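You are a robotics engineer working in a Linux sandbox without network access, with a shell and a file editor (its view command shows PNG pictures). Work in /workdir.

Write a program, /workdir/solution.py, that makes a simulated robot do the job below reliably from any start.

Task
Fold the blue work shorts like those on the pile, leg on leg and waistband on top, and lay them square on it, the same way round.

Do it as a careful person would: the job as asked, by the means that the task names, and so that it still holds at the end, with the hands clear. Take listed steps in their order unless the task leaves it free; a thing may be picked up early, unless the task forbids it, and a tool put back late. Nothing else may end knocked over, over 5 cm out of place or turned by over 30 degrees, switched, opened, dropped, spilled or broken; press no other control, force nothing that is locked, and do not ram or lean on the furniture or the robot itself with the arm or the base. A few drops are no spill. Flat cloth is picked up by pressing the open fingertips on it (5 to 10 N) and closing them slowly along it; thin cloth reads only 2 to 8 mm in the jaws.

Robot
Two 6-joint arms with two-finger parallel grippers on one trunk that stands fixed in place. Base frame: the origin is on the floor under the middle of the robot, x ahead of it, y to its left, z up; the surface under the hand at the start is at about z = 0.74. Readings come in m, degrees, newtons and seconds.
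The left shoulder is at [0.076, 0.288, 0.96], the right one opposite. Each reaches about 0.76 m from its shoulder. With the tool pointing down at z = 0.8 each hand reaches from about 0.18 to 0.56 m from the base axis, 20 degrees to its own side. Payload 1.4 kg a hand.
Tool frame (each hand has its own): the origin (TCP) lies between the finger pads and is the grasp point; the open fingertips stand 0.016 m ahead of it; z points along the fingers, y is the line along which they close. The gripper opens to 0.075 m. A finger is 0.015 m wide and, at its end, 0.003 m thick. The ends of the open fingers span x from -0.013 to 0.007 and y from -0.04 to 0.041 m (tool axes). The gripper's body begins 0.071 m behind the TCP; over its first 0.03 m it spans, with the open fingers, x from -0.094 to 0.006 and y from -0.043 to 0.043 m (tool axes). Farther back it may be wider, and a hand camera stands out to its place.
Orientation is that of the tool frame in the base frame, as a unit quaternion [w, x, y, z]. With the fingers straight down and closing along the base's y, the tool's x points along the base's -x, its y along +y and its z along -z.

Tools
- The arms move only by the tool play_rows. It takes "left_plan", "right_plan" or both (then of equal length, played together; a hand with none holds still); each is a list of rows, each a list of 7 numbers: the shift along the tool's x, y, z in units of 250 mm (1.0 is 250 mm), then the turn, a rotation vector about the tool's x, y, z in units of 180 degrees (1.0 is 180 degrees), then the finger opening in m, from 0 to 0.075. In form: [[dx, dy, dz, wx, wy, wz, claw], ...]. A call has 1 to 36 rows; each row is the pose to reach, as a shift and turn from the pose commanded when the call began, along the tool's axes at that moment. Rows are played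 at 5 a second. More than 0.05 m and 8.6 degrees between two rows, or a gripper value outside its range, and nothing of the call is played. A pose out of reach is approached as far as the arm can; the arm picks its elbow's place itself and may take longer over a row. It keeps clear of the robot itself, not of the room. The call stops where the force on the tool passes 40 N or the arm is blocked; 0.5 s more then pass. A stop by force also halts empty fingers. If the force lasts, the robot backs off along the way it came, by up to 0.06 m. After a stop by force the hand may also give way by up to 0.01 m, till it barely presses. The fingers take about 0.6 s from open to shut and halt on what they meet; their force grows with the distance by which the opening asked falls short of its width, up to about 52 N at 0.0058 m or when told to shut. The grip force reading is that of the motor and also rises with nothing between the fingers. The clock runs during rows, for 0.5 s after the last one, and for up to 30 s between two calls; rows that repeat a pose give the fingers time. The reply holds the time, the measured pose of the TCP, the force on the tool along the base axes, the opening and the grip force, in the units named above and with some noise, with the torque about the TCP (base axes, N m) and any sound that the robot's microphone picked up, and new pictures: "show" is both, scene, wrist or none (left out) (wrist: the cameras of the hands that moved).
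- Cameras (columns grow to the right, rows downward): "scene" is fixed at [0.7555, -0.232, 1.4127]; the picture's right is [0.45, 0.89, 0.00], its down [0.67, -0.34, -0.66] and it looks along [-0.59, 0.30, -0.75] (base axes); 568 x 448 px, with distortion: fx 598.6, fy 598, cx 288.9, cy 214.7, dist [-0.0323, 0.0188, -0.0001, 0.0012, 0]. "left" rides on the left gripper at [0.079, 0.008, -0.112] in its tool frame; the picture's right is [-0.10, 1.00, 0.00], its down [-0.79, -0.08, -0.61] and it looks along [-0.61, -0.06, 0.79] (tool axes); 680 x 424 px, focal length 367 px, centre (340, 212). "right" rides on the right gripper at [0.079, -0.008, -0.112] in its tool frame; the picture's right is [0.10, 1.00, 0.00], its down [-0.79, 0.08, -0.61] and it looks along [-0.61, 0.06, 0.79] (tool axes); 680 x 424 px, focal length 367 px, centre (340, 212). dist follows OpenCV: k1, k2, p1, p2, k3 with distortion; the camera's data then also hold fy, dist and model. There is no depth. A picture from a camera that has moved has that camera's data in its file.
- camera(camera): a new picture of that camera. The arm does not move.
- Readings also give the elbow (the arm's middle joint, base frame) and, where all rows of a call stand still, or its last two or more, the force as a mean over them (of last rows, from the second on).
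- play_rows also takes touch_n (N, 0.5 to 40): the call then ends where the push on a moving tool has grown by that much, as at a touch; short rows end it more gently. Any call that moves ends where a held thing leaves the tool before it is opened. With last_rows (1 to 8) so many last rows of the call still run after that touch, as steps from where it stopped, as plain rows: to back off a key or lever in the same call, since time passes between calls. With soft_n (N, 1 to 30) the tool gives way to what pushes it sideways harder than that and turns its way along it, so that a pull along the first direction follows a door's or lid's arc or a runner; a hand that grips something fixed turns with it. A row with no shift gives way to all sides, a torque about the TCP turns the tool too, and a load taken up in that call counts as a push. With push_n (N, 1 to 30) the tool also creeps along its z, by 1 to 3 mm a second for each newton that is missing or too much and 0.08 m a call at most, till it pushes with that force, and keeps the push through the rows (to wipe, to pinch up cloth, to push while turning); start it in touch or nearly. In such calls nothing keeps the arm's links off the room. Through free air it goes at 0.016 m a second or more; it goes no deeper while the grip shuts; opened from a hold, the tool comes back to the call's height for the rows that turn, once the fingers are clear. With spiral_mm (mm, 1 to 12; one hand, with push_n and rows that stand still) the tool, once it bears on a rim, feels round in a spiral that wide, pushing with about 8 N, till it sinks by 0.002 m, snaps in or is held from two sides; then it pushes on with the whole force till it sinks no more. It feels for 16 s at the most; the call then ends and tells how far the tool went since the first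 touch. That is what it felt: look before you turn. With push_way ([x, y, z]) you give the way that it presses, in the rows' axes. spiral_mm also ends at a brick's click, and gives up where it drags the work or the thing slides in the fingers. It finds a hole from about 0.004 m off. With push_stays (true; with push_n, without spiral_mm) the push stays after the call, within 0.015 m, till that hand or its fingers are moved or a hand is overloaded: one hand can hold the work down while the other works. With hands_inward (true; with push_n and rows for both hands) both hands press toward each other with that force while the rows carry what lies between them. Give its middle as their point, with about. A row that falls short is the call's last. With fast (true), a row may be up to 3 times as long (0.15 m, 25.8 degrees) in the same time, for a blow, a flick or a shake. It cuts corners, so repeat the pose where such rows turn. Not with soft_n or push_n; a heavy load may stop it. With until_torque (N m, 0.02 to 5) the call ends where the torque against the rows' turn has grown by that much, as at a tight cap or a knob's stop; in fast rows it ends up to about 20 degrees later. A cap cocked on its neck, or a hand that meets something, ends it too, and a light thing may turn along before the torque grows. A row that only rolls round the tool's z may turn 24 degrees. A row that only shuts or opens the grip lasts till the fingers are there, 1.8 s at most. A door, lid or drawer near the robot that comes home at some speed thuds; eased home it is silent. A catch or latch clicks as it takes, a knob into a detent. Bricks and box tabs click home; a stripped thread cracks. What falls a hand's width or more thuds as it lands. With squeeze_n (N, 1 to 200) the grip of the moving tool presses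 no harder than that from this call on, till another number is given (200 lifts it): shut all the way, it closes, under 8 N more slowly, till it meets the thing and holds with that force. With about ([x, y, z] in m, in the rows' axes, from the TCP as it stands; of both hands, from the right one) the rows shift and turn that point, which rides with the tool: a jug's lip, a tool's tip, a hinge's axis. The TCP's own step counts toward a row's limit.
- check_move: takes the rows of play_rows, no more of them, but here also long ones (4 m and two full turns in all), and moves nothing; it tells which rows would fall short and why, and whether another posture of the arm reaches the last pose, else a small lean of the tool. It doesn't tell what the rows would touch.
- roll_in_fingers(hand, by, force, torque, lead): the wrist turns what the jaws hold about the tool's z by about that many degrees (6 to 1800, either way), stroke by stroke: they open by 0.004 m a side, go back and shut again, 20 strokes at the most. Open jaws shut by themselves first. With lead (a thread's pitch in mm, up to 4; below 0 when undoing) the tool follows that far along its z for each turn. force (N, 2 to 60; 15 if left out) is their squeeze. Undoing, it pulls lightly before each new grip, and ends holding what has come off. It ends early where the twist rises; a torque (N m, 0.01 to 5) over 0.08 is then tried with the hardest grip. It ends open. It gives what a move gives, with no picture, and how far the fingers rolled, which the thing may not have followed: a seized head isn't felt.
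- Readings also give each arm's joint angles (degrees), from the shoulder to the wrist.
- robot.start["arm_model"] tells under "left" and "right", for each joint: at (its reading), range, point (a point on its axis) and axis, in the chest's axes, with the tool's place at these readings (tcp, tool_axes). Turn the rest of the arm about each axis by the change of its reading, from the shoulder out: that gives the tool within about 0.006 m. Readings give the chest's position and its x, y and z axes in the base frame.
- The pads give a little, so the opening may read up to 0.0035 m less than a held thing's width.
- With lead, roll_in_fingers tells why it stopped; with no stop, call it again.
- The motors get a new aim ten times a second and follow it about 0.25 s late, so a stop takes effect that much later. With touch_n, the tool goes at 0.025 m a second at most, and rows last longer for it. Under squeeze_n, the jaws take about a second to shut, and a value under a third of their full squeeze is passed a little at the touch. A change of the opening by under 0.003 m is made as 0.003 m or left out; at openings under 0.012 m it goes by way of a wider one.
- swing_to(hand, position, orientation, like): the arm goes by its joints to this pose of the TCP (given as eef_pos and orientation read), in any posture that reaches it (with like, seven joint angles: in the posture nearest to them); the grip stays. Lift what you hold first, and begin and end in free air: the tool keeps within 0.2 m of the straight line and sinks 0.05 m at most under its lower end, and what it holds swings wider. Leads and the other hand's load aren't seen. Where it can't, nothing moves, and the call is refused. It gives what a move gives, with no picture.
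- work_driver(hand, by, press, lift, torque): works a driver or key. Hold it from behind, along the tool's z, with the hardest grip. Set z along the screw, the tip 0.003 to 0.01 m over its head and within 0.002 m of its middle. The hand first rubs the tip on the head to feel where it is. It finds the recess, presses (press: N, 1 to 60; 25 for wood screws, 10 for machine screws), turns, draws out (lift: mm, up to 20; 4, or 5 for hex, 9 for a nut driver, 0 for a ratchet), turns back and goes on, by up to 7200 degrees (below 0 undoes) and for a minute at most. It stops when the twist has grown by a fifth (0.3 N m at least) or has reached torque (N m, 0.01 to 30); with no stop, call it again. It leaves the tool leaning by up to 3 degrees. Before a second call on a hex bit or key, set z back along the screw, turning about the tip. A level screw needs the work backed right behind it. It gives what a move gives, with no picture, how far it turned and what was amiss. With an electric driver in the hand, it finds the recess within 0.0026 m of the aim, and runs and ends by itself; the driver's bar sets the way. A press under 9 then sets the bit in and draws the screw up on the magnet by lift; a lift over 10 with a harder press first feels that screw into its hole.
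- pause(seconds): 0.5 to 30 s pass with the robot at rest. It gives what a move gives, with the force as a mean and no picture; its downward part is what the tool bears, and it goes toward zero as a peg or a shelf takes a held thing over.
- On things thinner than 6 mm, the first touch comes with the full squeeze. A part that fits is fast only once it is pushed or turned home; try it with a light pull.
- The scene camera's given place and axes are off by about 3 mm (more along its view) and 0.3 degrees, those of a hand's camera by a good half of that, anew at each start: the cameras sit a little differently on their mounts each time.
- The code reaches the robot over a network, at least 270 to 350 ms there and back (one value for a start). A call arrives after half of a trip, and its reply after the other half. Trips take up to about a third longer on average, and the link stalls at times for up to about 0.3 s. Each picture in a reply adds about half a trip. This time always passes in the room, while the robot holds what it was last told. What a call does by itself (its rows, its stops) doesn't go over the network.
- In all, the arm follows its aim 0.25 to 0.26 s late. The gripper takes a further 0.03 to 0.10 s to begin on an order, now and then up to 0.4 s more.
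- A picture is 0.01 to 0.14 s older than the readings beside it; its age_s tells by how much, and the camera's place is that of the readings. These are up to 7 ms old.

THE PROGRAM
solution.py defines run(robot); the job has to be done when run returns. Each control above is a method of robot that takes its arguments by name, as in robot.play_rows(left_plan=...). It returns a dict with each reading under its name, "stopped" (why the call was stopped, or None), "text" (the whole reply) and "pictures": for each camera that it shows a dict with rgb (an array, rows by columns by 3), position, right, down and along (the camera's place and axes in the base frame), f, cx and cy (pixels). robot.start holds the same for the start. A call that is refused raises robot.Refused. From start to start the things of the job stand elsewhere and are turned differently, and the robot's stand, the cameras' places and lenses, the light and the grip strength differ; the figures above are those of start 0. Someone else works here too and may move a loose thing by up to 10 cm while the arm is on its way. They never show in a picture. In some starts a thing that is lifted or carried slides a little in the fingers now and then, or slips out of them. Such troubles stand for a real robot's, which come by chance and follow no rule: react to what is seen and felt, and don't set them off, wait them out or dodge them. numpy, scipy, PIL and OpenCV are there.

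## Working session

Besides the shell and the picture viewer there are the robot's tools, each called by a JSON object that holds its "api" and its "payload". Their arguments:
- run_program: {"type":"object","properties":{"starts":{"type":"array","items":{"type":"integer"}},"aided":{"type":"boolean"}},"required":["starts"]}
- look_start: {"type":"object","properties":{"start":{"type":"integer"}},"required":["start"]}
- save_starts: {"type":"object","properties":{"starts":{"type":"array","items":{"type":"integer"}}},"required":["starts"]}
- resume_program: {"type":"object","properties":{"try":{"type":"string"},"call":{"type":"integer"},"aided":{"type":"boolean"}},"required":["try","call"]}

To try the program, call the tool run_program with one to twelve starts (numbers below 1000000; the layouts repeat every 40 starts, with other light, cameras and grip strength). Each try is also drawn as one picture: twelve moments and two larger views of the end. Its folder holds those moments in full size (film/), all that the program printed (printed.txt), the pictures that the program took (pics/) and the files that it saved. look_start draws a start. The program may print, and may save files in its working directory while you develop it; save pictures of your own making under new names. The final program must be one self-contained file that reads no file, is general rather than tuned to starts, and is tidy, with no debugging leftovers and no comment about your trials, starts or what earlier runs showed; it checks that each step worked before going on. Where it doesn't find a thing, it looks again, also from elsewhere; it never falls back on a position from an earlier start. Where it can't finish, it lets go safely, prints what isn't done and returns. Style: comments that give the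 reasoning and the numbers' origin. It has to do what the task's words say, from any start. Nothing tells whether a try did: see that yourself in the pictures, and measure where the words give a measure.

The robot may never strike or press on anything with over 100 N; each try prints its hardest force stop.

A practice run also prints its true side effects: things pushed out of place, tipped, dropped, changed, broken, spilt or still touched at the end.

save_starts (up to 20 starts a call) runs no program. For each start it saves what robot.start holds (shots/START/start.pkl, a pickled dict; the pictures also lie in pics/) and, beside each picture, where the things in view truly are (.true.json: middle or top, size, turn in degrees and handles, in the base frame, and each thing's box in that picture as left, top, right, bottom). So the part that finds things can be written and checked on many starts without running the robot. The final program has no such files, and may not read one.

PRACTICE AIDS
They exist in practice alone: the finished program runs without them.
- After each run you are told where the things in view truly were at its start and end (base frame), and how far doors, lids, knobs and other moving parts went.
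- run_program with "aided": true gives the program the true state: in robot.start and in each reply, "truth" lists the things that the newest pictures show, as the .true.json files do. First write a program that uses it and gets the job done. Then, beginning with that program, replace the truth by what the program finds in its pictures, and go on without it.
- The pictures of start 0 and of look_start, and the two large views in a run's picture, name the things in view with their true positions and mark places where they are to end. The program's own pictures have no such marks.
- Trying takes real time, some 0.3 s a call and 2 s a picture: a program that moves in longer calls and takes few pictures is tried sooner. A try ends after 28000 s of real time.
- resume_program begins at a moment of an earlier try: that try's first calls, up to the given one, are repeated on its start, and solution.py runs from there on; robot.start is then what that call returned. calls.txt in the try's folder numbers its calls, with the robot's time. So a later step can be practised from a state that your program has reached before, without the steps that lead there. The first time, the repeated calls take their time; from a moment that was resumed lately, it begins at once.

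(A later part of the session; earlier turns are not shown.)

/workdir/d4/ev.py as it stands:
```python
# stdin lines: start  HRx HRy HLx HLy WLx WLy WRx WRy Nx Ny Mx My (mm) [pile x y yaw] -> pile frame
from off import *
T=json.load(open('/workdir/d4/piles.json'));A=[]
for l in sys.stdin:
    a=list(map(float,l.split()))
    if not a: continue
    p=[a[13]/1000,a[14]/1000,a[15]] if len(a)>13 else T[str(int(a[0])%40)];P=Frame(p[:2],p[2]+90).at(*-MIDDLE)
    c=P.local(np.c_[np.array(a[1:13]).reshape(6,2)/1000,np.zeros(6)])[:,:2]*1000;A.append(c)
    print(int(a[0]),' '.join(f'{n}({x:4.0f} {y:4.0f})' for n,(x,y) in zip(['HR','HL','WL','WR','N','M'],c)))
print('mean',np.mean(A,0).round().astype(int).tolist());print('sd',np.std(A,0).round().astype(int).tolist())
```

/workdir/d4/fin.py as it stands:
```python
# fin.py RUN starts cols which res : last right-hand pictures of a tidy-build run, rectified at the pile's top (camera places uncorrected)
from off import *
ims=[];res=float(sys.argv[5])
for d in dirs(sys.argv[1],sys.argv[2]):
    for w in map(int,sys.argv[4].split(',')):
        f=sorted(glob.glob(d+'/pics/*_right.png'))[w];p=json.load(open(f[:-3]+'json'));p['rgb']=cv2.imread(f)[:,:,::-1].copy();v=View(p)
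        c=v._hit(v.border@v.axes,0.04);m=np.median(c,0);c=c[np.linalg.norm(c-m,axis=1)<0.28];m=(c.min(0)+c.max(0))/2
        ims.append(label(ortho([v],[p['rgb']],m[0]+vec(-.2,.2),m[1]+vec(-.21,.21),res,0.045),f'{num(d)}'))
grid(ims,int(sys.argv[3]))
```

View /workdir/pics/m.jpg

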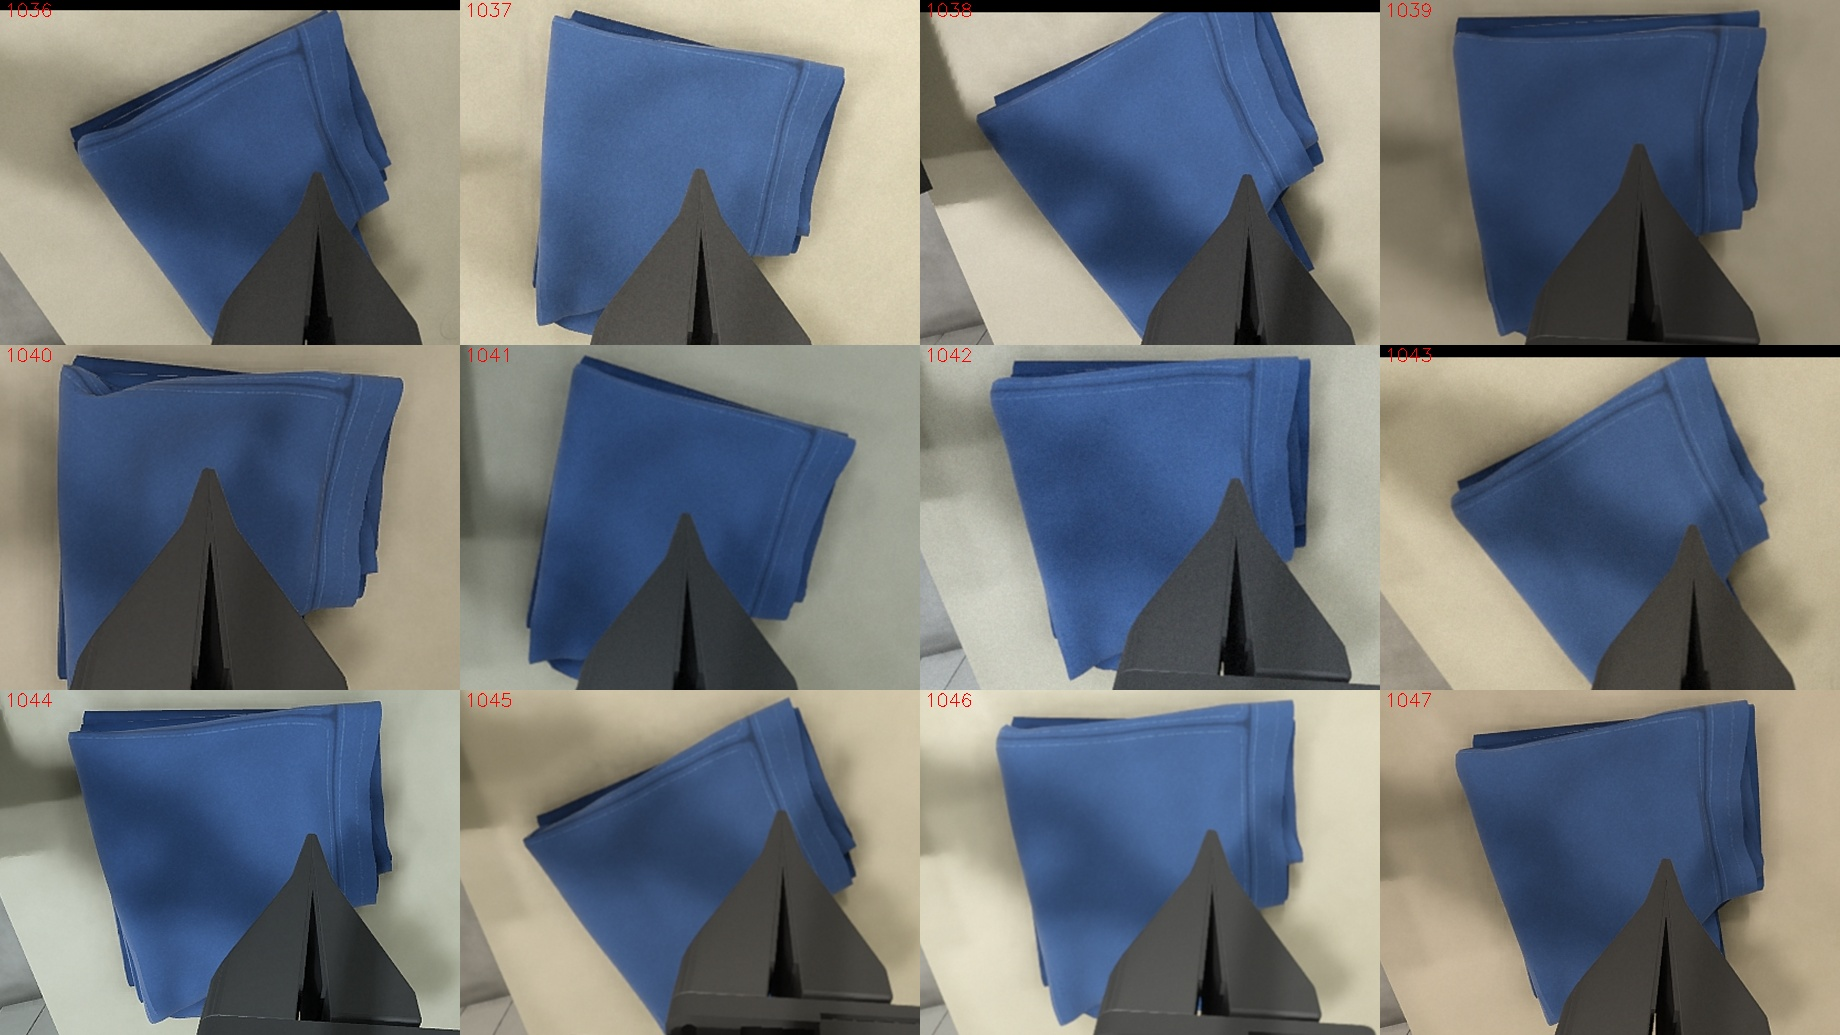

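{"api": "run_program", "payload": {"starts": [1048,1049,1050,1051,1052,1053,1054,1055,1056,1057,1058,1059]}}

```text
start 1048: the program ran to its end; ended at 206 s after 65 calls; force stops 0; side effects: none; picture: runs/033_start1048/film.png
truly, at the start (base frame, m): blue work shorts middle [0.476, 0.05, 0.743], its own corners (two of the hem, then the upper outer ends) [[0.735, -0.25, 0.746], [0.691, 0.383, 0.746], [0.221, 0.231, 0.747], [0.249, -0.161, 0.751]], the middle of its top edge [0.235, 0.033, 0.742], 100% lying open; folded blue shorts middle [0.441, -0.465, 0.764], turned -77.0 degrees; folded blue shorts middle [0.424, -0.463, 0.748], turned -80.0 degrees
truly, at the end (base frame, m): blue work shorts middle [0.416, -0.455, 0.782], its own corners (two of the hem, then the upper outer ends) [[0.54, -0.603, 0.774], [0.534, -0.589, 0.794], [0.568, -0.468, 0.775], [0.555, -0.481, 0.793]], the middle of its top edge [0.529, -0.308, 0.803], 30% lying open; folded blue shorts middle [0.441, -0.465, 0.764], turned -77.0 degrees; folded blue shorts middle [0.424, -0.463, 0.748], turned -80.0 degrees
The shorts are folded and lie square on the pile.

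start 1049: the program ran to its end; ended at 204 s after 65 calls; force stops 0; side effects: none; picture: runs/033_start1049/film.png
truly, at the start (base frame, m): blue work shorts middle [0.426, 0.0, 0.743], its own corners (two of the hem, then the upper outer ends) [[0.685, -0.3, 0.746], [0.641, 0.333, 0.746], [0.171, 0.181, 0.747], [0.199, -0.211, 0.751]], the middle of its top edge [0.185, -0.017, 0.742], 100% lying open; folded blue shorts middle [0.402, -0.512, 0.764], turned -90.0 degrees; folded blue shorts middle [0.382, -0.513, 0.748], turned -93.0 degrees
truly, at the end (base frame, m): blue work shorts middle [0.381, -0.494, 0.782], its own corners (two of the hem, then the upper outer ends) [[0.469, -0.666, 0.775], [0.463, -0.666, 0.789], [0.528, -0.531, 0.776], [0.514, -0.544, 0.791]], the middle of its top edge [0.518, -0.363, 0.8], 31% lying open; folded blue shorts middle [0.402, -0.512, 0.764], turned -90.0 degrees; folded blue shorts middle [0.382, -0.513, 0.748], turned -93.0 degrees
The shorts are folded and lie square on the pile.

start 1050: the program ran to its end; ended at 211 s after 67 calls; force stops 0; side effects: none; picture: runs/033_start1050/film.png
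truly, at the start (base frame, m): blue work shorts middle [0.426, -0.1, 0.743], its own corners (two of the hem, then the upper outer ends) [[0.685, -0.4, 0.746], [0.641, 0.233, 0.746], [0.171, 0.081, 0.747], [0.199, -0.311, 0.751]], the middle of its top edge [0.185, -0.117, 0.742], 100% lying open
truly, at the end (base frame, m): blue work shorts middle [0.372, -0.602, 0.782], its own corners (two of the hem, then the upper outer ends) [[0.464, -0.772, 0.774], [0.446, -0.78, 0.781], [0.522, -0.633, 0.777], [0.504, -0.654, 0.795]], the middle of its top edge [0.509, -0.478, 0.8], 31% lying open; folded blue shorts middle [0.395, -0.617, 0.764], turned -88.0 degrees; folded blue shorts middle [0.376, -0.619, 0.748], turned -90.0 degrees
The shorts are folded and lie square on the pile.

start 1051: the program ran to its end; ended at 208 s after 65 calls; force stops 0; side effects: none; picture: runs/033_start1051/film.png
truly, at the start (base frame, m): blue work shorts middle [0.426, 0.05, 0.743], its own corners (two of the hem, then the upper outer ends) [[0.685, -0.25, 0.746], [0.641, 0.383, 0.746], [0.171, 0.231, 0.747], [0.199, -0.161, 0.751]], the middle of its top edge [0.185, 0.033, 0.742], 100% lying open; folded blue shorts middle [0.333, -0.494, 0.764], turned -89.0 degrees; folded blue shorts middle [0.313, -0.497, 0.748], turned -92.0 degrees
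truly, at the end (base frame, m): blue work shorts middle [0.328, -0.476, 0.782], its own corners (two of the hem, then the upper outer ends) [[0.421, -0.643, 0.763], [0.412, -0.644, 0.791], [0.486, -0.499, 0.776], [0.462, -0.529, 0.785]], the middle of its top edge [0.46, -0.346, 0.801], 31% lying open; folded blue shorts middle [0.332, -0.494, 0.764], turned -89.0 degrees; folded blue shorts middle [0.313, -0.497, 0.748], turned -92.0 degrees
The shorts are folded and lie square on the pile.

start 1052: the program ran to its end; ended at 201 s after 65 calls; force stops 0; side effects: none; picture: runs/033_start1052/film.png
truly, at the start (base frame, m): blue work shorts middle [0.426, 0.05, 0.743], its own corners (two of the hem, then the upper outer ends) [[0.685, -0.25, 0.746], [0.641, 0.383, 0.746], [0.171, 0.231, 0.747], [0.199, -0.161, 0.751]], the middle of its top edge [0.185, 0.033, 0.742], 100% lying open; folded blue shorts middle [0.393, -0.484, 0.764], turned -71.0 degrees; folded blue shorts middle [0.37, -0.479, 0.748], turned -74.0 degrees
truly, at the end (base frame, m): blue work shorts middle [0.373, -0.471, 0.782], its own corners (two of the hem, then the upper outer ends) [[0.508, -0.608, 0.773], [0.501, -0.605, 0.793], [0.533, -0.456, 0.775], [0.518, -0.487, 0.782]], the middle of its top edge [0.467, -0.309, 0.802], 31% lying open; folded blue shorts middle [0.393, -0.484, 0.764], turned -71.0 degrees; folded blue shorts middle [0.37, -0.479, 0.748], turned -74.0 degrees
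The shorts are folded and lie square on the pile.

start 1053: the program ran to its end; ended at 209 s after 66 calls; force stops 0; side effects: none; picture: runs/033_start1053/film.png
truly, at the start (base frame, m): blue work shorts middle [0.426, 0.0, 0.743], its own corners (two of the hem, then the upper outer ends) [[0.685, -0.3, 0.746], [0.641, 0.333, 0.746], [0.171, 0.181, 0.747], [0.199, -0.211, 0.751]], the middle of its top edge [0.185, -0.017, 0.742], 100% lying open; folded blue shorts middle [0.4, -0.506, 0.764], turned -89.0 degrees; folded blue shorts middle [0.38, -0.509, 0.748], turned -92.0 degrees
truly, at the end (base frame, m): blue work shorts middle [0.372, -0.488, 0.781], its own corners (two of the hem, then the upper outer ends) [[0.472, -0.652, 0.774], [0.454, -0.663, 0.783], [0.523, -0.521, 0.774], [0.509, -0.535, 0.785]], the middle of its top edge [0.504, -0.348, 0.798], 30% lying open; folded blue shorts middle [0.4, -0.506, 0.764], turned -89.0 degrees; folded blue shorts middle [0.38, -0.509, 0.748], turned -92.0 degrees
The shorts are folded and lie square on the pile.

start 1054: the program ran to its end; ended at 218 s after 67 calls; force stops 0; side effects: none; picture: runs/033_start1054/film.png
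truly, at the start (base frame, m): blue work shorts middle [0.476, 0.1, 0.743], its own corners (two of the hem, then the upper outer ends) [[0.735, -0.2, 0.746], [0.691, 0.433, 0.746], [0.221, 0.281, 0.747], [0.249, -0.111, 0.751]], the middle of its top edge [0.235, 0.083, 0.742], 100% lying open; folded blue shorts middle [0.452, -0.412, 0.764], turned -73.0 degrees; folded blue shorts middle [0.432, -0.408, 0.748], turned -76.0 degrees
truly, at the end (base frame, m): blue work shorts middle [0.428, -0.398, 0.781], its own corners (two of the hem, then the upper outer ends) [[0.561, -0.534, 0.774], [0.547, -0.544, 0.791], [0.587, -0.388, 0.776], [0.574, -0.415, 0.788]], the middle of its top edge [0.527, -0.236, 0.801], 31% lying open; folded blue shorts middle [0.452, -0.412, 0.764], turned -73.0 degrees; folded blue shorts middle [0.432, -0.408, 0.748], turned -76.0 degrees
The shorts are folded and lie square on the pile.

start 1055: the program ran to its end; ended at 206 s after 65 calls; force stops 0; side effects: none; picture: runs/033_start1055/film.png
truly, at the start (base frame, m): blue work shorts middle [0.426, -0.05, 0.743], its own corners (two of the hem, then the upper outer ends) [[0.685, -0.35, 0.746], [0.641, 0.283, 0.746], [0.171, 0.131, 0.747], [0.199, -0.261, 0.751]], the middle of its top edge [0.185, -0.067, 0.742], 100% lying open; folded blue shorts middle [0.397, -0.581, 0.764], turned -72.0 degrees; folded blue shorts middle [0.375, -0.576, 0.748], turned -75.0 degrees
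truly, at the end (base frame, m): blue work shorts middle [0.384, -0.571, 0.782], its own corners (two of the hem, then the upper outer ends) [[0.51, -0.709, 0.771], [0.505, -0.706, 0.793], [0.542, -0.571, 0.774], [0.532, -0.588, 0.789]], the middle of its top edge [0.487, -0.407, 0.799], 30% lying open; folded blue shorts middle [0.397, -0.581, 0.764], turned -72.0 degrees; folded blue shorts middle [0.375, -0.576, 0.748], turned -75.0 degrees
The shorts are folded and lie square on the pile.

start 1056: the program ran to its end; ended at 206 s after 65 calls; force stops 0; side effects: none; picture: runs/033_start1056/film.png
truly, at the start (base frame, m): blue work shorts middle [0.426, 0.0, 0.743], its own corners (two of the hem, then the upper outer ends) [[0.685, -0.3, 0.746], [0.641, 0.333, 0.746], [0.171, 0.181, 0.747], [0.199, -0.211, 0.751]], the middle of its top edge [0.185, -0.017, 0.742], 100% lying open
truly, at the end (base frame, m): blue work shorts middle [0.388, -0.517, 0.782], its own corners (two of the hem, then the upper outer ends) [[0.458, -0.697, 0.773], [0.442, -0.703, 0.781], [0.54, -0.566, 0.776], [0.514, -0.589, 0.781]], the middle of its top edge [0.539, -0.407, 0.802], 31% lying open; folded blue shorts middle [0.384, -0.53, 0.748], turned -98.0 degrees
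The shorts are folded and lie square on the pile.

start 1057: the program ran to its end; ended at 216 s after 69 calls; force stops 0; side effects: none; picture: runs/033_start1057/film.png
truly, at the start (base frame, m): blue work shorts middle [0.426, 0.0, 0.743], its own corners (two of the hem, then the upper outer ends) [[0.685, -0.3, 0.746], [0.641, 0.333, 0.746], [0.171, 0.181, 0.747], [0.199, -0.211, 0.751]], the middle of its top edge [0.185, -0.017, 0.742], 100% lying open; folded blue shorts middle [0.381, -0.518, 0.764], turned -84.0 degrees; folded blue shorts middle [0.363, -0.518, 0.748], turned -86.0 degrees
truly, at the end (base frame, m): blue work shorts middle [0.359, -0.499, 0.782], its own corners (two of the hem, then the upper outer ends) [[0.474, -0.661, 0.772], [0.455, -0.664, 0.788], [0.506, -0.512, 0.777], [0.49, -0.549, 0.783]], the middle of its top edge [0.481, -0.369, 0.8], 31% lying open; folded blue shorts middle [0.381, -0.518, 0.764], turned -84.0 degrees; folded blue shorts middle [0.363, -0.518, 0.748], turned -86.0 degrees
The shorts are folded and lie square on the pile.

start 1058: the program ran to its end; ended at 204 s after 65 calls; force stops 0; side effects: none; picture: runs/033_start1058/film.png
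truly, at the start (base frame, m): blue work shorts middle [0.442, 0.065, 0.743], its own corners (two of the hem, then the upper outer ends) [[0.714, -0.223, 0.747], [0.642, 0.407, 0.747], [0.179, 0.234, 0.747], [0.225, -0.156, 0.751]], the middle of its top edge [0.202, 0.037, 0.742], 100% lying open; folded blue shorts middle [0.405, -0.541, 0.764], turned -76.0 degrees; folded blue shorts middle [0.387, -0.538, 0.748], turned -79.0 degrees
truly, at the end (base frame, m): blue work shorts middle [0.381, -0.524, 0.781], its own corners (two of the hem, then the upper outer ends) [[0.496, -0.674, 0.775], [0.489, -0.679, 0.787], [0.542, -0.526, 0.775], [0.531, -0.541, 0.79]], the middle of its top edge [0.49, -0.36, 0.799], 31% lying open; folded blue shorts middle [0.405, -0.541, 0.764], turned -76.0 degrees; folded blue shorts middle [0.387, -0.538, 0.748], turned -79.0 degrees
The shorts are folded and lie square on the pile.

start 1059: the program ran to its end; ended at 218 s after 67 calls; force stops 0; side effects: none; picture: runs/033_start1059/film.png
truly, at the start (base frame, m): blue work shorts middle [0.476, -0.1, 0.743], its own corners (two of the hem, then the upper outer ends) [[0.735, -0.4, 0.746], [0.691, 0.233, 0.746], [0.221, 0.081, 0.747], [0.249, -0.311, 0.751]], the middle of its top edge [0.235, -0.117, 0.742], 100% lying open
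truly, at the end (base frame, m): blue work shorts middle [0.461, -0.603, 0.782], its own corners (two of the hem, then the upper outer ends) [[0.48, -0.79, 0.773], [0.461, -0.791, 0.777], [0.591, -0.691, 0.78], [0.56, -0.716, 0.781]], the middle of its top edge [0.639, -0.55, 0.801], 31% lying open; folded blue shorts middle [0.466, -0.62, 0.764], turned -109.0 degrees; folded blue shorts middle [0.458, -0.604, 0.748], turned -112.0 degrees
The shorts are folded and lie square on the pile.
```

```bash
cd /workdir/d4; python3 ev.py <<'E'
1048 540 -603 534 -589 568 -468 555 -481 529 -308 416 -455 441 -465 -77
1049 469 -666 463 -666 528 -531 514 -544 518 -363 381 -494 402 -512 -90
1050 464 -772 446 -780 522 -633 504 -654 509 -478 372 -602 395 -617 -88
1051 421 -643 412 -644 486 -499 462 -529 460 -346 328 -476 333 -494 -89
1052 508 -608 501 -605 533 -456 518 -487 467 -309 373 -471 393 -484 -71
1053 472 -652 454 -663 523 -521 509 -535 504 -348 372 -488 400 -506 -89
1054 561 -534 547 -544 587 -388 574 -415 527 -236 428 -398 452 -412 -73
1055 510 -709 505 -706 542 -571 532 -588 487 -407 384 -571 397 -581 -72
1056 458 -697 442 -703 540 -566 514 -589 539 -407 388 -517
1057 474 -661 455 -664 506 -512 490 -549 481 -369 359 -499 381 -518 -84
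1058 496 -674 489 -679 542 -526 531 -541 490 -360 381 -524 405 -541 -76
1059 480 -790 461 -791 591 -691 560 -716 639 -550 461 -603 466 -620 -109
E
python3 fin.py 033 all 6 -2,-1 0.0016
```

```text
1048 HR( 196 -308) HL( 194 -293) WL( 254 -182) WR( 238 -192) N( 252  -18) M( 109 -136)
1049 HR( 198 -305) HL( 192 -305) WL( 257 -170) WR( 243 -183) N( 247   -2) M( 110 -133)
1050 HR( 195 -308) HL( 176 -316) WL( 257 -171) WR( 239 -192) N( 250  -16) M( 109 -135)
1051 HR( 216 -302) HL( 207 -302) WL( 284 -159) WR( 259 -188) N( 261   -5) M( 126 -133)
1052 HR( 199 -306) HL( 194 -301) WL( 272 -170) WR( 248 -195) N( 258  -10) M( 116 -132)
1053 HR( 200 -298) HL( 182 -309) WL( 254 -168) WR( 239 -182) N( 238    5) M( 103 -133)
1054 HR( 200 -300) HL( 183 -305) WL( 267 -168) WR( 247 -190) N( 254   -5) M( 112 -131)
1055 HR( 199 -308) HL( 195 -303) WL( 272 -186) WR( 257 -199) N( 270  -13) M( 122 -137)
1056 HR( 200 -306) HL( 184 -313) WL( 270 -168) WR( 246 -193) N( 255  -10) M( 114 -132)
1057 HR( 209 -303) HL( 189 -304) WL( 256 -158) WR( 236 -193) N( 246  -13) M( 111 -130)
1058 HR( 187 -302) HL( 179 -305) WL( 268 -170) WR( 253 -181) N( 257    4) M( 112 -129)
1059 HR( 200 -307) HL( 182 -314) WL( 272 -177) WR( 251 -211) N( 272  -28) M( 121 -137)
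mean [[200, -304], [188, -306], [265, -171], [246, -192], [255, -9], [114, -133]]
sd [[7, 3], [8, 6], [9, 8], [7, 8], [9, 9], [6, 3]]
```

View /workdir/pics/m.jpg

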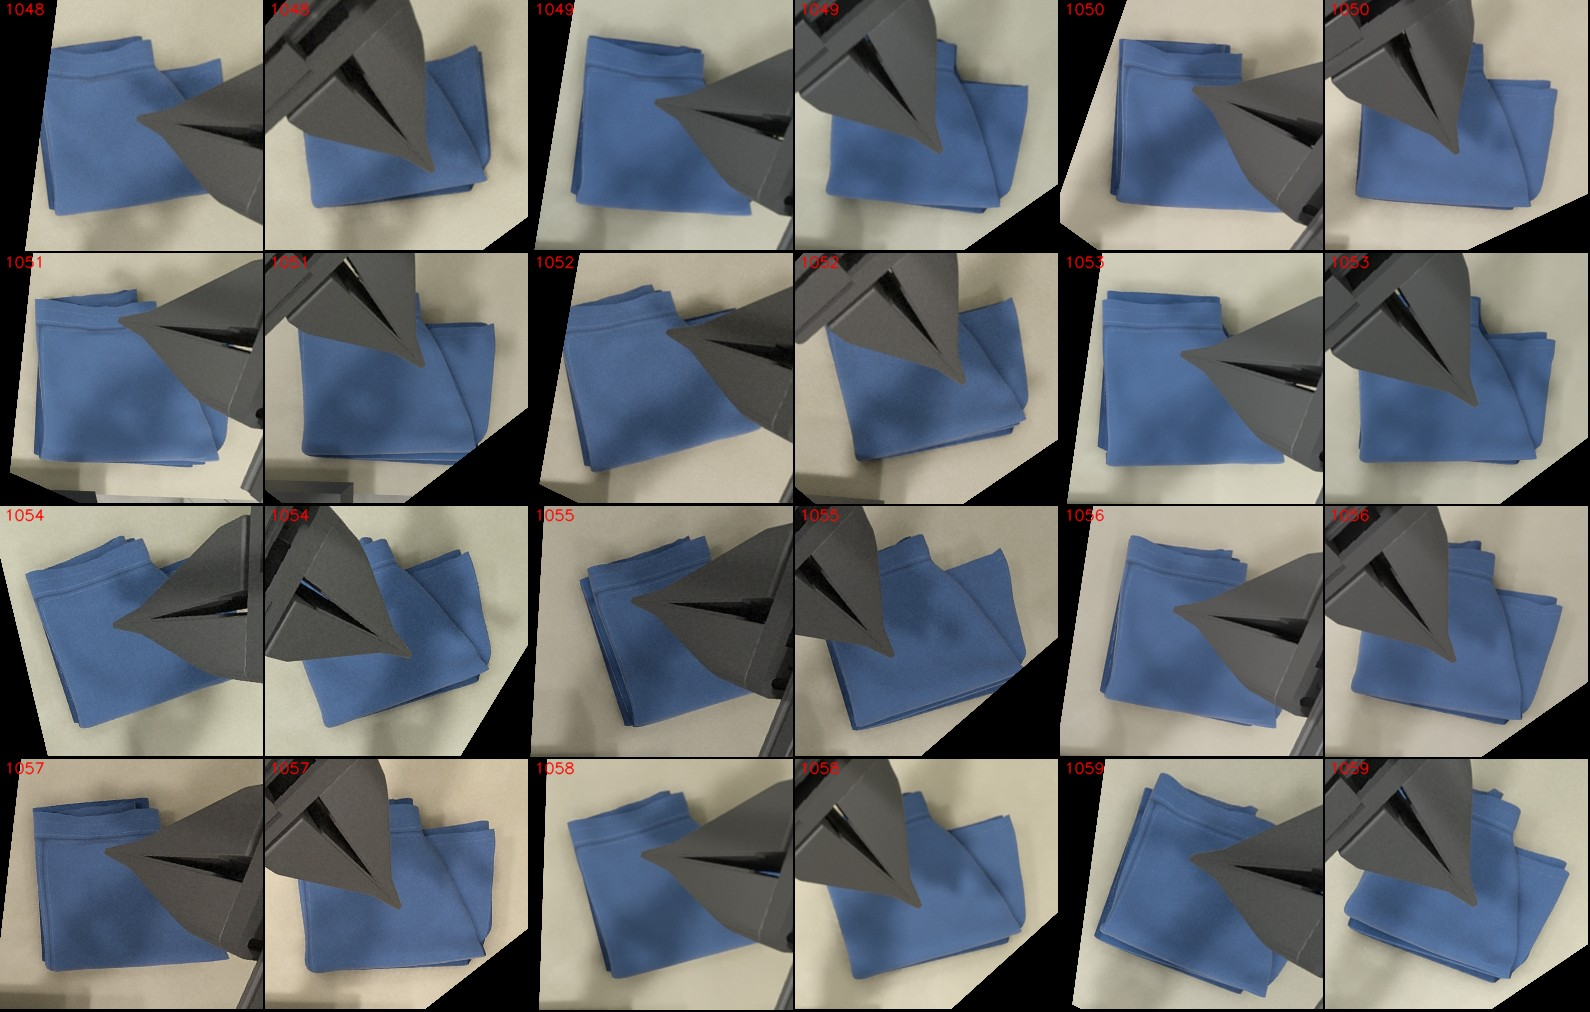

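```bash
cd /workdir/d4; cp ../solution.py old10/solution_033.py; ls; ls -t *.py | head -12; cat ../runs/031_start1035/printed.txt | cut -c1-220; diff <(cat old10/p1_base.py old10/p2_see.py old10/p3_move.py old10/p4_steps.py) ../runs/031_start1035/solution.py | cut -c1-200
```

```text
dev.py
dry.py
e028.txt
e029.txt
ev.py
fin.py
fuzz.py
inj.py
inj_src.py
lg.sh
mk.sh
mkinj.py
off.py
old10
old7
old8
old9
ov.py
p1_base.py
p2_see.py
p3_move.py
p4_steps.py
piles.json
piles.py
plan1.txt
plan2.txt
raw.py
side.py
sm.py
st.py
st2.py
t10.py
t11.py
t12.py
t13.py
t14.py
t15.py
t16.py
t17.py
t18.py
t19.py
t20.py
t21.py
t22.py
t23.py
t24.py
t25.py
t26.py
t27.py
t28.py
t29.py
t30.py
t31.py
t32.py
t33.py
t34.py
t35.py
t36.py
t37.py
t40.py
t41.py
t42.py
t43.py
t44.py
t45.py
t46.py
t47.py
t9.py
x3.py
x4.py
raw.py
side.py
p2_see.py
p4_steps.py
t47.py
t46.py
t45.py
t44.py
t43.py
t42.py
st2.py
st.py
The shorts are folded and lie square on the pile.
1123a1124,1214
> 
> 
> # ================= development hooks
> import pickle, time, sys
> np.set_printoptions(precision=3, suppress=True, linewidth=200)
> D = dict(n=0, bot=None, f=None, t0=time.time(), tag='start')
> def log(*a):
>     if D['f'] is None: D['f'] = open('log.txt', 'w')
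>     print(*a, file=D['f'], flush=True)
> def truth_line(frame=None):
>     T = [t for t in D['bot'].reply.get('truth', []) if 'own_corners' in t]
>     if not T: return ''
>     t = T[0]; c = np.array(t['own_corners'] + [t['neck']]); c = frame.local(c) if frame else c
>     return ' '.join(n + '(' + ' '.join(f'{v*1000:.0f}' for v in p) + ')' for n, p in zip(['HR', 'HL', 'WL', 'WR', 'N'], c)) + f" top {(t['top_z']-TABLE)*1000:.0f}"
> def corners_line(frame):
>     T = [t for t in D['bot'].reply.get('truth', []) if 'own_corners' in t]
>     if not T: return ''
>     c = frame.local(np.array(T[0]['corners']))
>     return ' '.join('(' + ' '.join(f'{v*1000:.0f}' for v in p) + ')' for p in c)
> def note(tag, *a):
>     if isinstance(a[0], Frame):
>         f = a[0]; log('N', tag, f'({f.origin[0]*1000:.0f} {f.origin[1]*1000:.0f} {f.heading:.1f})', *[np.round(x, 2) for x in a[1:]], truth_line(f))
>     else: log('N', tag, *[np.round(x * 1000, 1) for x in a])
> _move, _view, _init = Bot.move, Bot.view, Bot.__init__
> def caller():
>     f = sys._getframe(2); names = []
>     while f and f.f_code.co_name != 'run': names.append(f.f_code.co_name); f = f.f_back
>     return [n for n in names if n[0] != '<' and n not in ('move', 'travel', 'work', 'init')][::-1] or ['run']
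> def init(s, robot): D['bot'] = s; _init(s, robot)
> def move(s, *a, **k):
>     who = '/'.join(caller())
>     try: return _move(s, *a, **k)
>     except Failed as e: log('STOP', who, e, [l[-110:] for l in s.reply['text'].split('\n') if 'out of reach' in l]); raise
>     finally:
>         L = s.reply; o = f"[{L['clock']:.1f}|{time.time()-D['t0']:.0f}] {who}"
>         for h in HANDS:
>             if h in k:
>                 p, R = s.fingertips(h); g = s.goal[h]
>                 o += f" |{h[0]} {(p*1000).round().astype(int)} e{((p-g[0])*1000).round().astype(int)} F{np.round(L[h+'_wrist_force']).astype(int)} g{s.gap(h)*1000:.1f} q{np.degrees(s.angles(h)).roun
>         log(' '.join(o.split())); t = truth_line()
>         if t: log('     T', t)
> def view(s, camera):
>     p = dict(s.reply['pictures'][camera]); v = _view(s, camera)
>     p['read'] = {k: x for k, x in s.reply.items() if k not in ('pictures', 'text', 'arm_model')}; p['cam'] = camera
>     p['x'] = {h: s.arms[h].error.copy() for h in HANDS}
>     p['true'] = dict(position=v.position, right=v.axes[0], down=v.axes[1], along=v.axes[2], **{k: p[k] for k in ('f', 'cx', 'cy', 'fy', 'dist') if k in p})
>     pickle.dump(p, open(f"s{D['n']:03d}_{caller()[0].replace('_','')}_{camera[0]}.pkl", 'wb')); D['n'] += 1
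>     return v
> Bot.move, Bot.view, Bot.__init__ = move, view, init
> 
> def wrap(name, before=None, after=None):
>     f = globals()[name]
>     def g(*a, **k):
>         if before: before(*a, **k)
>         r = f(*a, **k)
>         if after: after(r, *a, **k)
>         return r
>     g.__code__ = g.__code__.replace(co_name='work'); g.__name__ = name; globals()[name] = g
> def oname(o): return [k for k, v in globals().items() if v is o][0]
> _conflict, _print = conflict, print
> def print(*a, **k):
>     if 'file' not in k: log('N said', *a)
>     _print(*a, **k)
> wrap('locate', after=lambda r, v, o, *a, **k: note(oname(o) + '.' + caller()[0], r, support(v, o, r), _conflict(v, o, r)))
> wrap('conflict', after=lambda r, v, o, *a: log('N conflict', caller()[-1], oname(o), round(r, 2)) if caller()[-1] != 'borne_out' else None)
> wrap('pinch', after=lambda r, bot, hand, *a, **k: note('gap', bot.gap(hand)))
> wrap('fit', after=lambda r, v, o, pile, *a, **k: seen_top(D['bot'], pile, r) if o is ON_PILE else None)
> wrap('take_stock', after=lambda r, *a: log('N said resume at', STEPS[r][1]))
> def true_pile(bot, F):
>     T = [t for t in bot.reply.get('truth', []) if 'folded' in t['name']]
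>     log('N truepile', *[np.round(np.r_[(F.local(np.array(t['centre']))[:2] - MIDDLE) * 1000, t['yaw'] + 90 - F.heading], 1) for t in sorted(T, key=lambda t: -t['centre'][2])])
> def true_pose(bot, P):
>     T = [t for t in bot.reply.get('truth', []) if 'own_corners' in t]; Q = [t for t in bot.reply.get('truth', []) if 'folded' in t['name'] and t['centre'][2] > 0.755]
>     if not T or not Q: return ''
>     P = Frame(Q[0]['centre'], Q[0]['yaw'] + 90).at(*-MIDDLE); c = P.local(np.array(T[0]['corners']))[:, :2]
>     M = np.array([(0, 0), (0, -0.279), (0.194, -0.302), (0.262, 0)]); C = np.array([c[np.argmin(np.linalg.norm(c - m, axis=1))] for m in M])
>     a, b = M - M.mean(0), C - C.mean(0); h = np.degrees(np.arctan2((a[:, 0] * b[:, 1] - a[:, 1] * b[:, 0]).sum(), (a * b).sum()))
>     return str(np.r_[(C.mean(0) + about_z(h)[:2, :2] @ (MIDDLE - M.mean(0)) - MIDDLE) * 1000, h].round().astype(int))
> def seen_top(bot, P, top):
>     e = P.local(top.placed(np.c_[PAIR.points, PAIR.foot]))[:, :2]; off = np.abs(np.r_[e.min(0) - PAIR.points.min(0), e.max(0) - PAIR.points.max(0)]).max()
>     log('N top seen', np.r_[(P.local(top(*MIDDLE))[:2] - MIDDLE) * 1000, top.heading - P.heading, off * 1000].round().astype(int), 'true', true_pose(bot, P), truth_line(P))
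>     true_pile(bot, P); note('end', P); log('N c1', corners_line(P))
> wrap('pull_onto_pile', before=lambda bot, job: log('N path', *np.r_[CORNER_VIA, CORNER_END] * 1000) or log('N start', np.round(job.pile.local(job.pair(0, -0.279))[:2] * 1000), round(job.pair.heading
> def dragged(r, bot, hand, *a):
>     if hand == 'right': P = D['job'].pile; log('N drag', np.round(P.local(bot.fingertips('right')[0]) * 1000), truth_line(P), 'C', corners_line(P))
> wrap('carry', after=dragged)
> wrap('survey', before=lambda bot, job: D.update(job=job))
> def rewire():
>     global STEPS
>     STEPS = tuple((globals()[f.__name__], n) for f, n in STEPS)
> rewire()
```

```bash
cd /workdir/d4; cat lg.sh; cat off.py | cut -c1-220; grep "^N" ../runs/031_start1035/log.txt | cut -c1-200; ls ../runs/ | grep 031; ls ../runs/031_start1035
```

```text
#!/bin/bash
# lg.sh RUN regex [starts]
for d in $(ls -d /workdir/runs/$1_* | sort -t t -k3 -n); do s=${d##*start}; if [ -n "$3" ] && ! [[ ",$3," == *",$s,"* ]]; then continue; fi
echo "== $s gaps$(grep '^N gap' $d/log.txt | cut -c6- | tr -d '\n')"; grep -E "^N ($2)|STOP|failed" $d/log.txt | sed 's/^N //' | cut -c1-170; done
import pickle,glob,os,sys,json,time
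for f in ('p1_base.py','p2_see.py','p3_move.py'): exec(open('/workdir/d4/'+f).read())
np.set_printoptions(precision=3,suppress=True,linewidth=200)
def dirs(run,which='all'):
    ds=sorted(glob.glob(f'/workdir/runs/{run}_*'),key=lambda d:int(d.split('start')[1].split('_')[0]))
    return ds if which=='all' else [glob.glob(f'/workdir/runs/{run}_*start{s}')[0] for s in str(which).split(',')]
def num(d): return int(d.split('start')[1].split('_')[0])
class FakeRobot:
    def __init__(s,k): s.start=pickle.load(open(f'/workdir/shots/{k%40}/start.pkl','rb'))
def oldview(b,f,err=True):
    p=pickle.load(open(f,'rb'));b.reply=p['read']
    if err:
        for h in HANDS: b.arms[h].error=p['x'][h]
    b.reply=dict(b.reply,pictures={p['cam']:p});return b.view(p['cam'])
def views(b,d,tag,err=True,cams='lr'): return [oldview(b,f,err) for f in sorted(glob.glob(f'{d}/s???_{tag}_[{cams}].pkl'))]
def shorts(b): return [t for t in b.reply['truth'] if 'own_corners' in t][0]
def tframe(b):
    c=np.array(shorts(b)['own_corners']);return Frame((c[2]+c[3])/2,heading_of(c[2]-c[3])-90)
def diff(a,t): return np.round(np.r_[t.local(a.origin)[:2]*1000,a.heading-t.heading],1)
def ortho(V,pics,x,y,res,z):
    X,Y=np.meshgrid(np.arange(x[1],x[0],-res),np.arange(y[1],y[0],-res),indexing='ij');P=np.stack([X,Y,np.full_like(X,TABLE+z)],-1)
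    best=np.zeros(X.shape);out=np.zeros(X.shape+(3,),np.uint8)
    for v,rgb in zip(V,pics):
        s=(P-v.position)@v.axes.T;uv=(s[...,:2]/np.maximum(s[...,2:],1e-3)*v.focal+v.centre).clip(-9,9999).astype(np.float32)
        im=cv2.remap(np.ascontiguousarray(rgb[:,:,::-1]),uv[...,0],uv[...,1],cv2.INTER_LINEAR)
        m=cv2.morphologyEx((v.kind==0).astype(np.uint8),cv2.MORPH_OPEN,np.ones((7,7)));m=cv2.dilate(m,np.ones((5,5)))
        ok=cv2.remap((1-0.95*m).astype(np.float32),uv[...,0],uv[...,1],cv2.INTER_NEAREST)
        d=P-v.position;w=ok*np.abs(d[...,2])/(d**2).sum(-1);k=w>best;out[k]=im[k];best[k]=w[k]
    return np.clip(255*(out/255.)**0.8,0,255).astype(np.uint8)
def dots(im,P,x,y,res,col):
    r=np.rint((x[1]-P[:,0])/res).astype(int);c=np.rint((y[1]-P[:,1])/res).astype(int);k=(r>=0)&(r<im.shape[0])&(c>=0)&(c<im.shape[1]);im[r[k],c[k]]=col
def world(o,f): return f.origin[:2]+o.points@f.axes[:2,:2].T
def grid(ims,cols,out='/workdir/pics/m.jpg'):
    h=max(i.shape[0] for i in ims);w=max(i.shape[1] for i in ims);ims=[np.pad(i,((0,h-i.shape[0]+2),(0,w-i.shape[1]+2),(0,0))) for i in ims]
    while len(ims)%cols: ims.append(ims[0]*0)
    cv2.imwrite(out,np.vstack([np.hstack(ims[i:i+cols]) for i in range(0,len(ims),cols)]),[cv2.IMWRITE_JPEG_QUALITY,90])
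def label(im,t): cv2.putText(im,t,(4,14),0,0.5,(0,0,255),1,cv2.LINE_AA);return im
N conflict slide_to_left_hand FLAT 0.0
N conflict merit FLAT 0.13
N conflict merit FLAT 0.13
N FLAT.slide_to_left_hand (203 181 3.0) 0.54 0.13 HR(466 -319 5) HL(437 332 2) WL(5 195 5) WR(2 -200 10) N(1 -4 2) top 29
N conflict merit WAIST 0.0
N conflict merit WAIST 0.0
N WAIST.slide_to_left_hand (203 180 2.5) 0.97 0.0 HR(468 -314 5) HL(434 337 2) WL(3 196 5) WR(3 -199 10) N(1 -3 2) top 29
N conflict pinch WAIST 0.0
N gap 5.1
N conflict merit HEM_CORNER 0.0
N conflict merit HEM_CORNER 0.0
N HEM_CORNER.fold_leg (381 -134 58.7) 0.91 0.0 HR(176 -248 4) HL(475 314 3) WL(23 220 29) WR(14 216 7) N(174 318 13) top 32
N conflict merit LEGS 0.0
N conflict merit LEGS 0.0
N LEGS.fold_leg (187 183 2.7) 0.96 0.0 HR(482 -319 4) HL(184 243 3) WL(9 -184 29) WR(8 -194 7) N(13 -5 13) top 32
N conflict pinch HEM_CORNER 0.0
N gap 4.0
N conflict merit HALF 0.0
N conflict merit HALF 0.0
N HALF.fold_leg (204 186 0.9) 0.89 0.0 HR(482 -316 3) HL(472 -278 31) WL(13 -193 29) WR(5 -200 8) N(4 -10 13) top 31
N conflict merit HALF 0.0
N conflict merit HALF 0.0
N HALF.fold_band (249 198 -1.9) 0.85 0.0 HR(481 -316 2) HL(472 -319 14) WL(15 -200 27) WR(7 -206 8) N(3 -17 14) top 27
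N conflict pinch BAND 0.0
N gap 8.4
N conflict merit LEGS 0.0
N conflict merit LEGS 0.0
N LEGS.fold_band (63 220 -0.1) 0.93 0.0 HR(480 -320 2) HL(472 -317 19) WL(145 -192 190) WR(154 -198 155) N(132 -53 169) top 221
N conflict merit LEGS 0.0
N conflict merit LEGS 0.0
N LEGS.fold_band (63 220 -0.1) 0.93 0.0 HR(480 -320 2) HL(472 -317 19) WL(145 -192 190) WR(154 -198 155) N(132 -53 169) top 221
N conflict merit PAIR_WITHOUT_BAND 0.0
N conflict merit PAIR_WITHOUT_BAND 0.0
N PAIR_WITHOUT_BAND.unroll_band (352 205 -0.2) 0.81 0.0 HR(192 -304 2) HL(184 -301 19) WL(158 -163 47) WR(150 -171 25) N(115 -3 35) top 47
N conflict merit PAIR_WITHOUT_BAND 0.0
N conflict merit PAIR_WITHOUT_BAND 0.0
N PAIR_WITHOUT_BAND.unroll_band (352 205 -0.1) 0.81 0.0 HR(191 -305 2) HL(183 -302 19) WL(274 -158 4) WR(260 -164 28) N(256 19 25) top 36
N conflict merit PILE 0.0
N conflict merit PILE 0.69
N PILE.line_up (263 -497 7.6) 0.65 0.0 HR(330 357 2) HL(322 361 19) WL(430 493 4) WR(416 489 26) N(436 670 24) top 36
N conflict merit PILE 0.0
N conflict merit PILE 0.0
N PILE.line_up (262 -501 7.0) 0.75 0.0 HR(328 363 2) HL(320 367 19) WL(427 500 4) WR(413 496 26) N(431 677 24) top 36
N conflict merit PAIR 0.01
N conflict merit PAIR 0.01
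N PAIR.line_up (248 -206 45.2) 0.87 0.01 HR(190 -308 2) HL(181 -307 19) WL(274 -165 5) WR(260 -171 27) N(258 11 25) top 36
N conflict line_up PAIR 0.01
N conflict line_up PILE 0.0
N path 262.0 -104.0 21.0 -261.0
N start [195.  73.] 35.8 (2 -275 6) (190 -308 2) (261 13 15) (7 7 14)
N conflict pinch PAIR_WITHOUT_BAND 0.0
N gap 7.5
N drag [169.  89.  81.] HR(328 94 2) HL(320 92 18) WL(335 261 5) WR(326 238 23) N(242 402 28) top 106 C (189 58 65) (328 94 2) (241 407 19) (19 282 12)
N drag [261. -98.  84.] HR(398 -16 2) HL(393 -23 16) WL(358 145 5) WR(356 121 21) N(226 253 27) top 91 C (270 -101 62) (398 -16 2) (225 257 18) (49 71 11)
N drag [ 127. -195.   80.] HR(289 -205 2) HL(288 -216 23) WL(337 -67 1) WR(327 -85 19) N(304 100 21) top 102 C (139 -221 71) (288 -216 23) (305 103 12) (58 48 8)
N drag [  40. -245.   55.] HR(214 -281 30) HL(203 -291 43) WL(287 -152 27) WR(267 -174 48) N(281 11 58) top 78 C (48 -271 47) (214 -281 30) (284 18 40) (25 24 40)
N drag [  20. -260.   56.] HR(195 -300 33) HL(181 -310 45) WL(272 -172 35) WR(249 -194 47) N(266 -9 60) top 79 C (28 -287 49) (195 -300 33) (270 -3 43) (12 9 41)
N top seen [  8 -11  -1  13] true [ 8  0 -2] HR(194 -301 33) HL(181 -311 45) WL(270 -173 35) WR(250 -194 45) N(265 -10 60) top 65
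N truepile [-5.2  3.5 -0.3] [-21.8   7.3  -2.3]
N end (265 -507 9.3) HR(194 -301 33) HL(181 -311 45) WL(270 -173 35) WR(250 -194 45) N(265 -10 60) top 65
N c1 (-6 -270 41) (194 -301 33) (270 -4 43) (11 9 41)
N said The shorts are folded and lie square on the pile.
029_start1031
031_start1018
031_start1019
031_start1025
031_start1028
031_start1032
031_start1034
031_start1035
031_start115
031_start12
031_start154
031_start75
031_start92
calls.txt
film
film.png
log.txt
pics
printed.txt
s000_init_l.pkl
s001_init_r.pkl
s002_init_s.pkl
s003_survey_l.pkl
s004_survey_r.pkl
s005_survey_l.pkl
s006_survey_r.pkl
s007_survey_l.pkl
s008_survey_r.pkl
s009_slidetolefthand_l.pkl
s010_slidetolefthand_r.pkl
s011_slidetolefthand_l.pkl
s012_slidetolefthand_r.pkl
s013_foldwaist_l.pkl
s014_foldleg_l.pkl
s015_foldleg_r.pkl
s016_foldleg_l.pkl
s017_foldleg_l.pkl
s018_foldleg_r.pkl
s019_foldband_l.pkl
s020_foldband_r.pkl
s021_foldband_l.pkl
s022_foldband_r.pkl
s023_unrollband_l.pkl
s024_unrollband_r.pkl
s025_unrollband_l.pkl
s026_unrollband_r.pkl
s027_lineup_r.pkl
s028_lineup_r.pkl
s029_lineup_r.pkl
s030_lineup_r.pkl
s031_lineup_r.pkl
s032_lineup_r.pkl
s033_pullontopile_r.pkl
s034_checkresult_r.pkl
s035_checkresult_r.pkl
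solution.py
```

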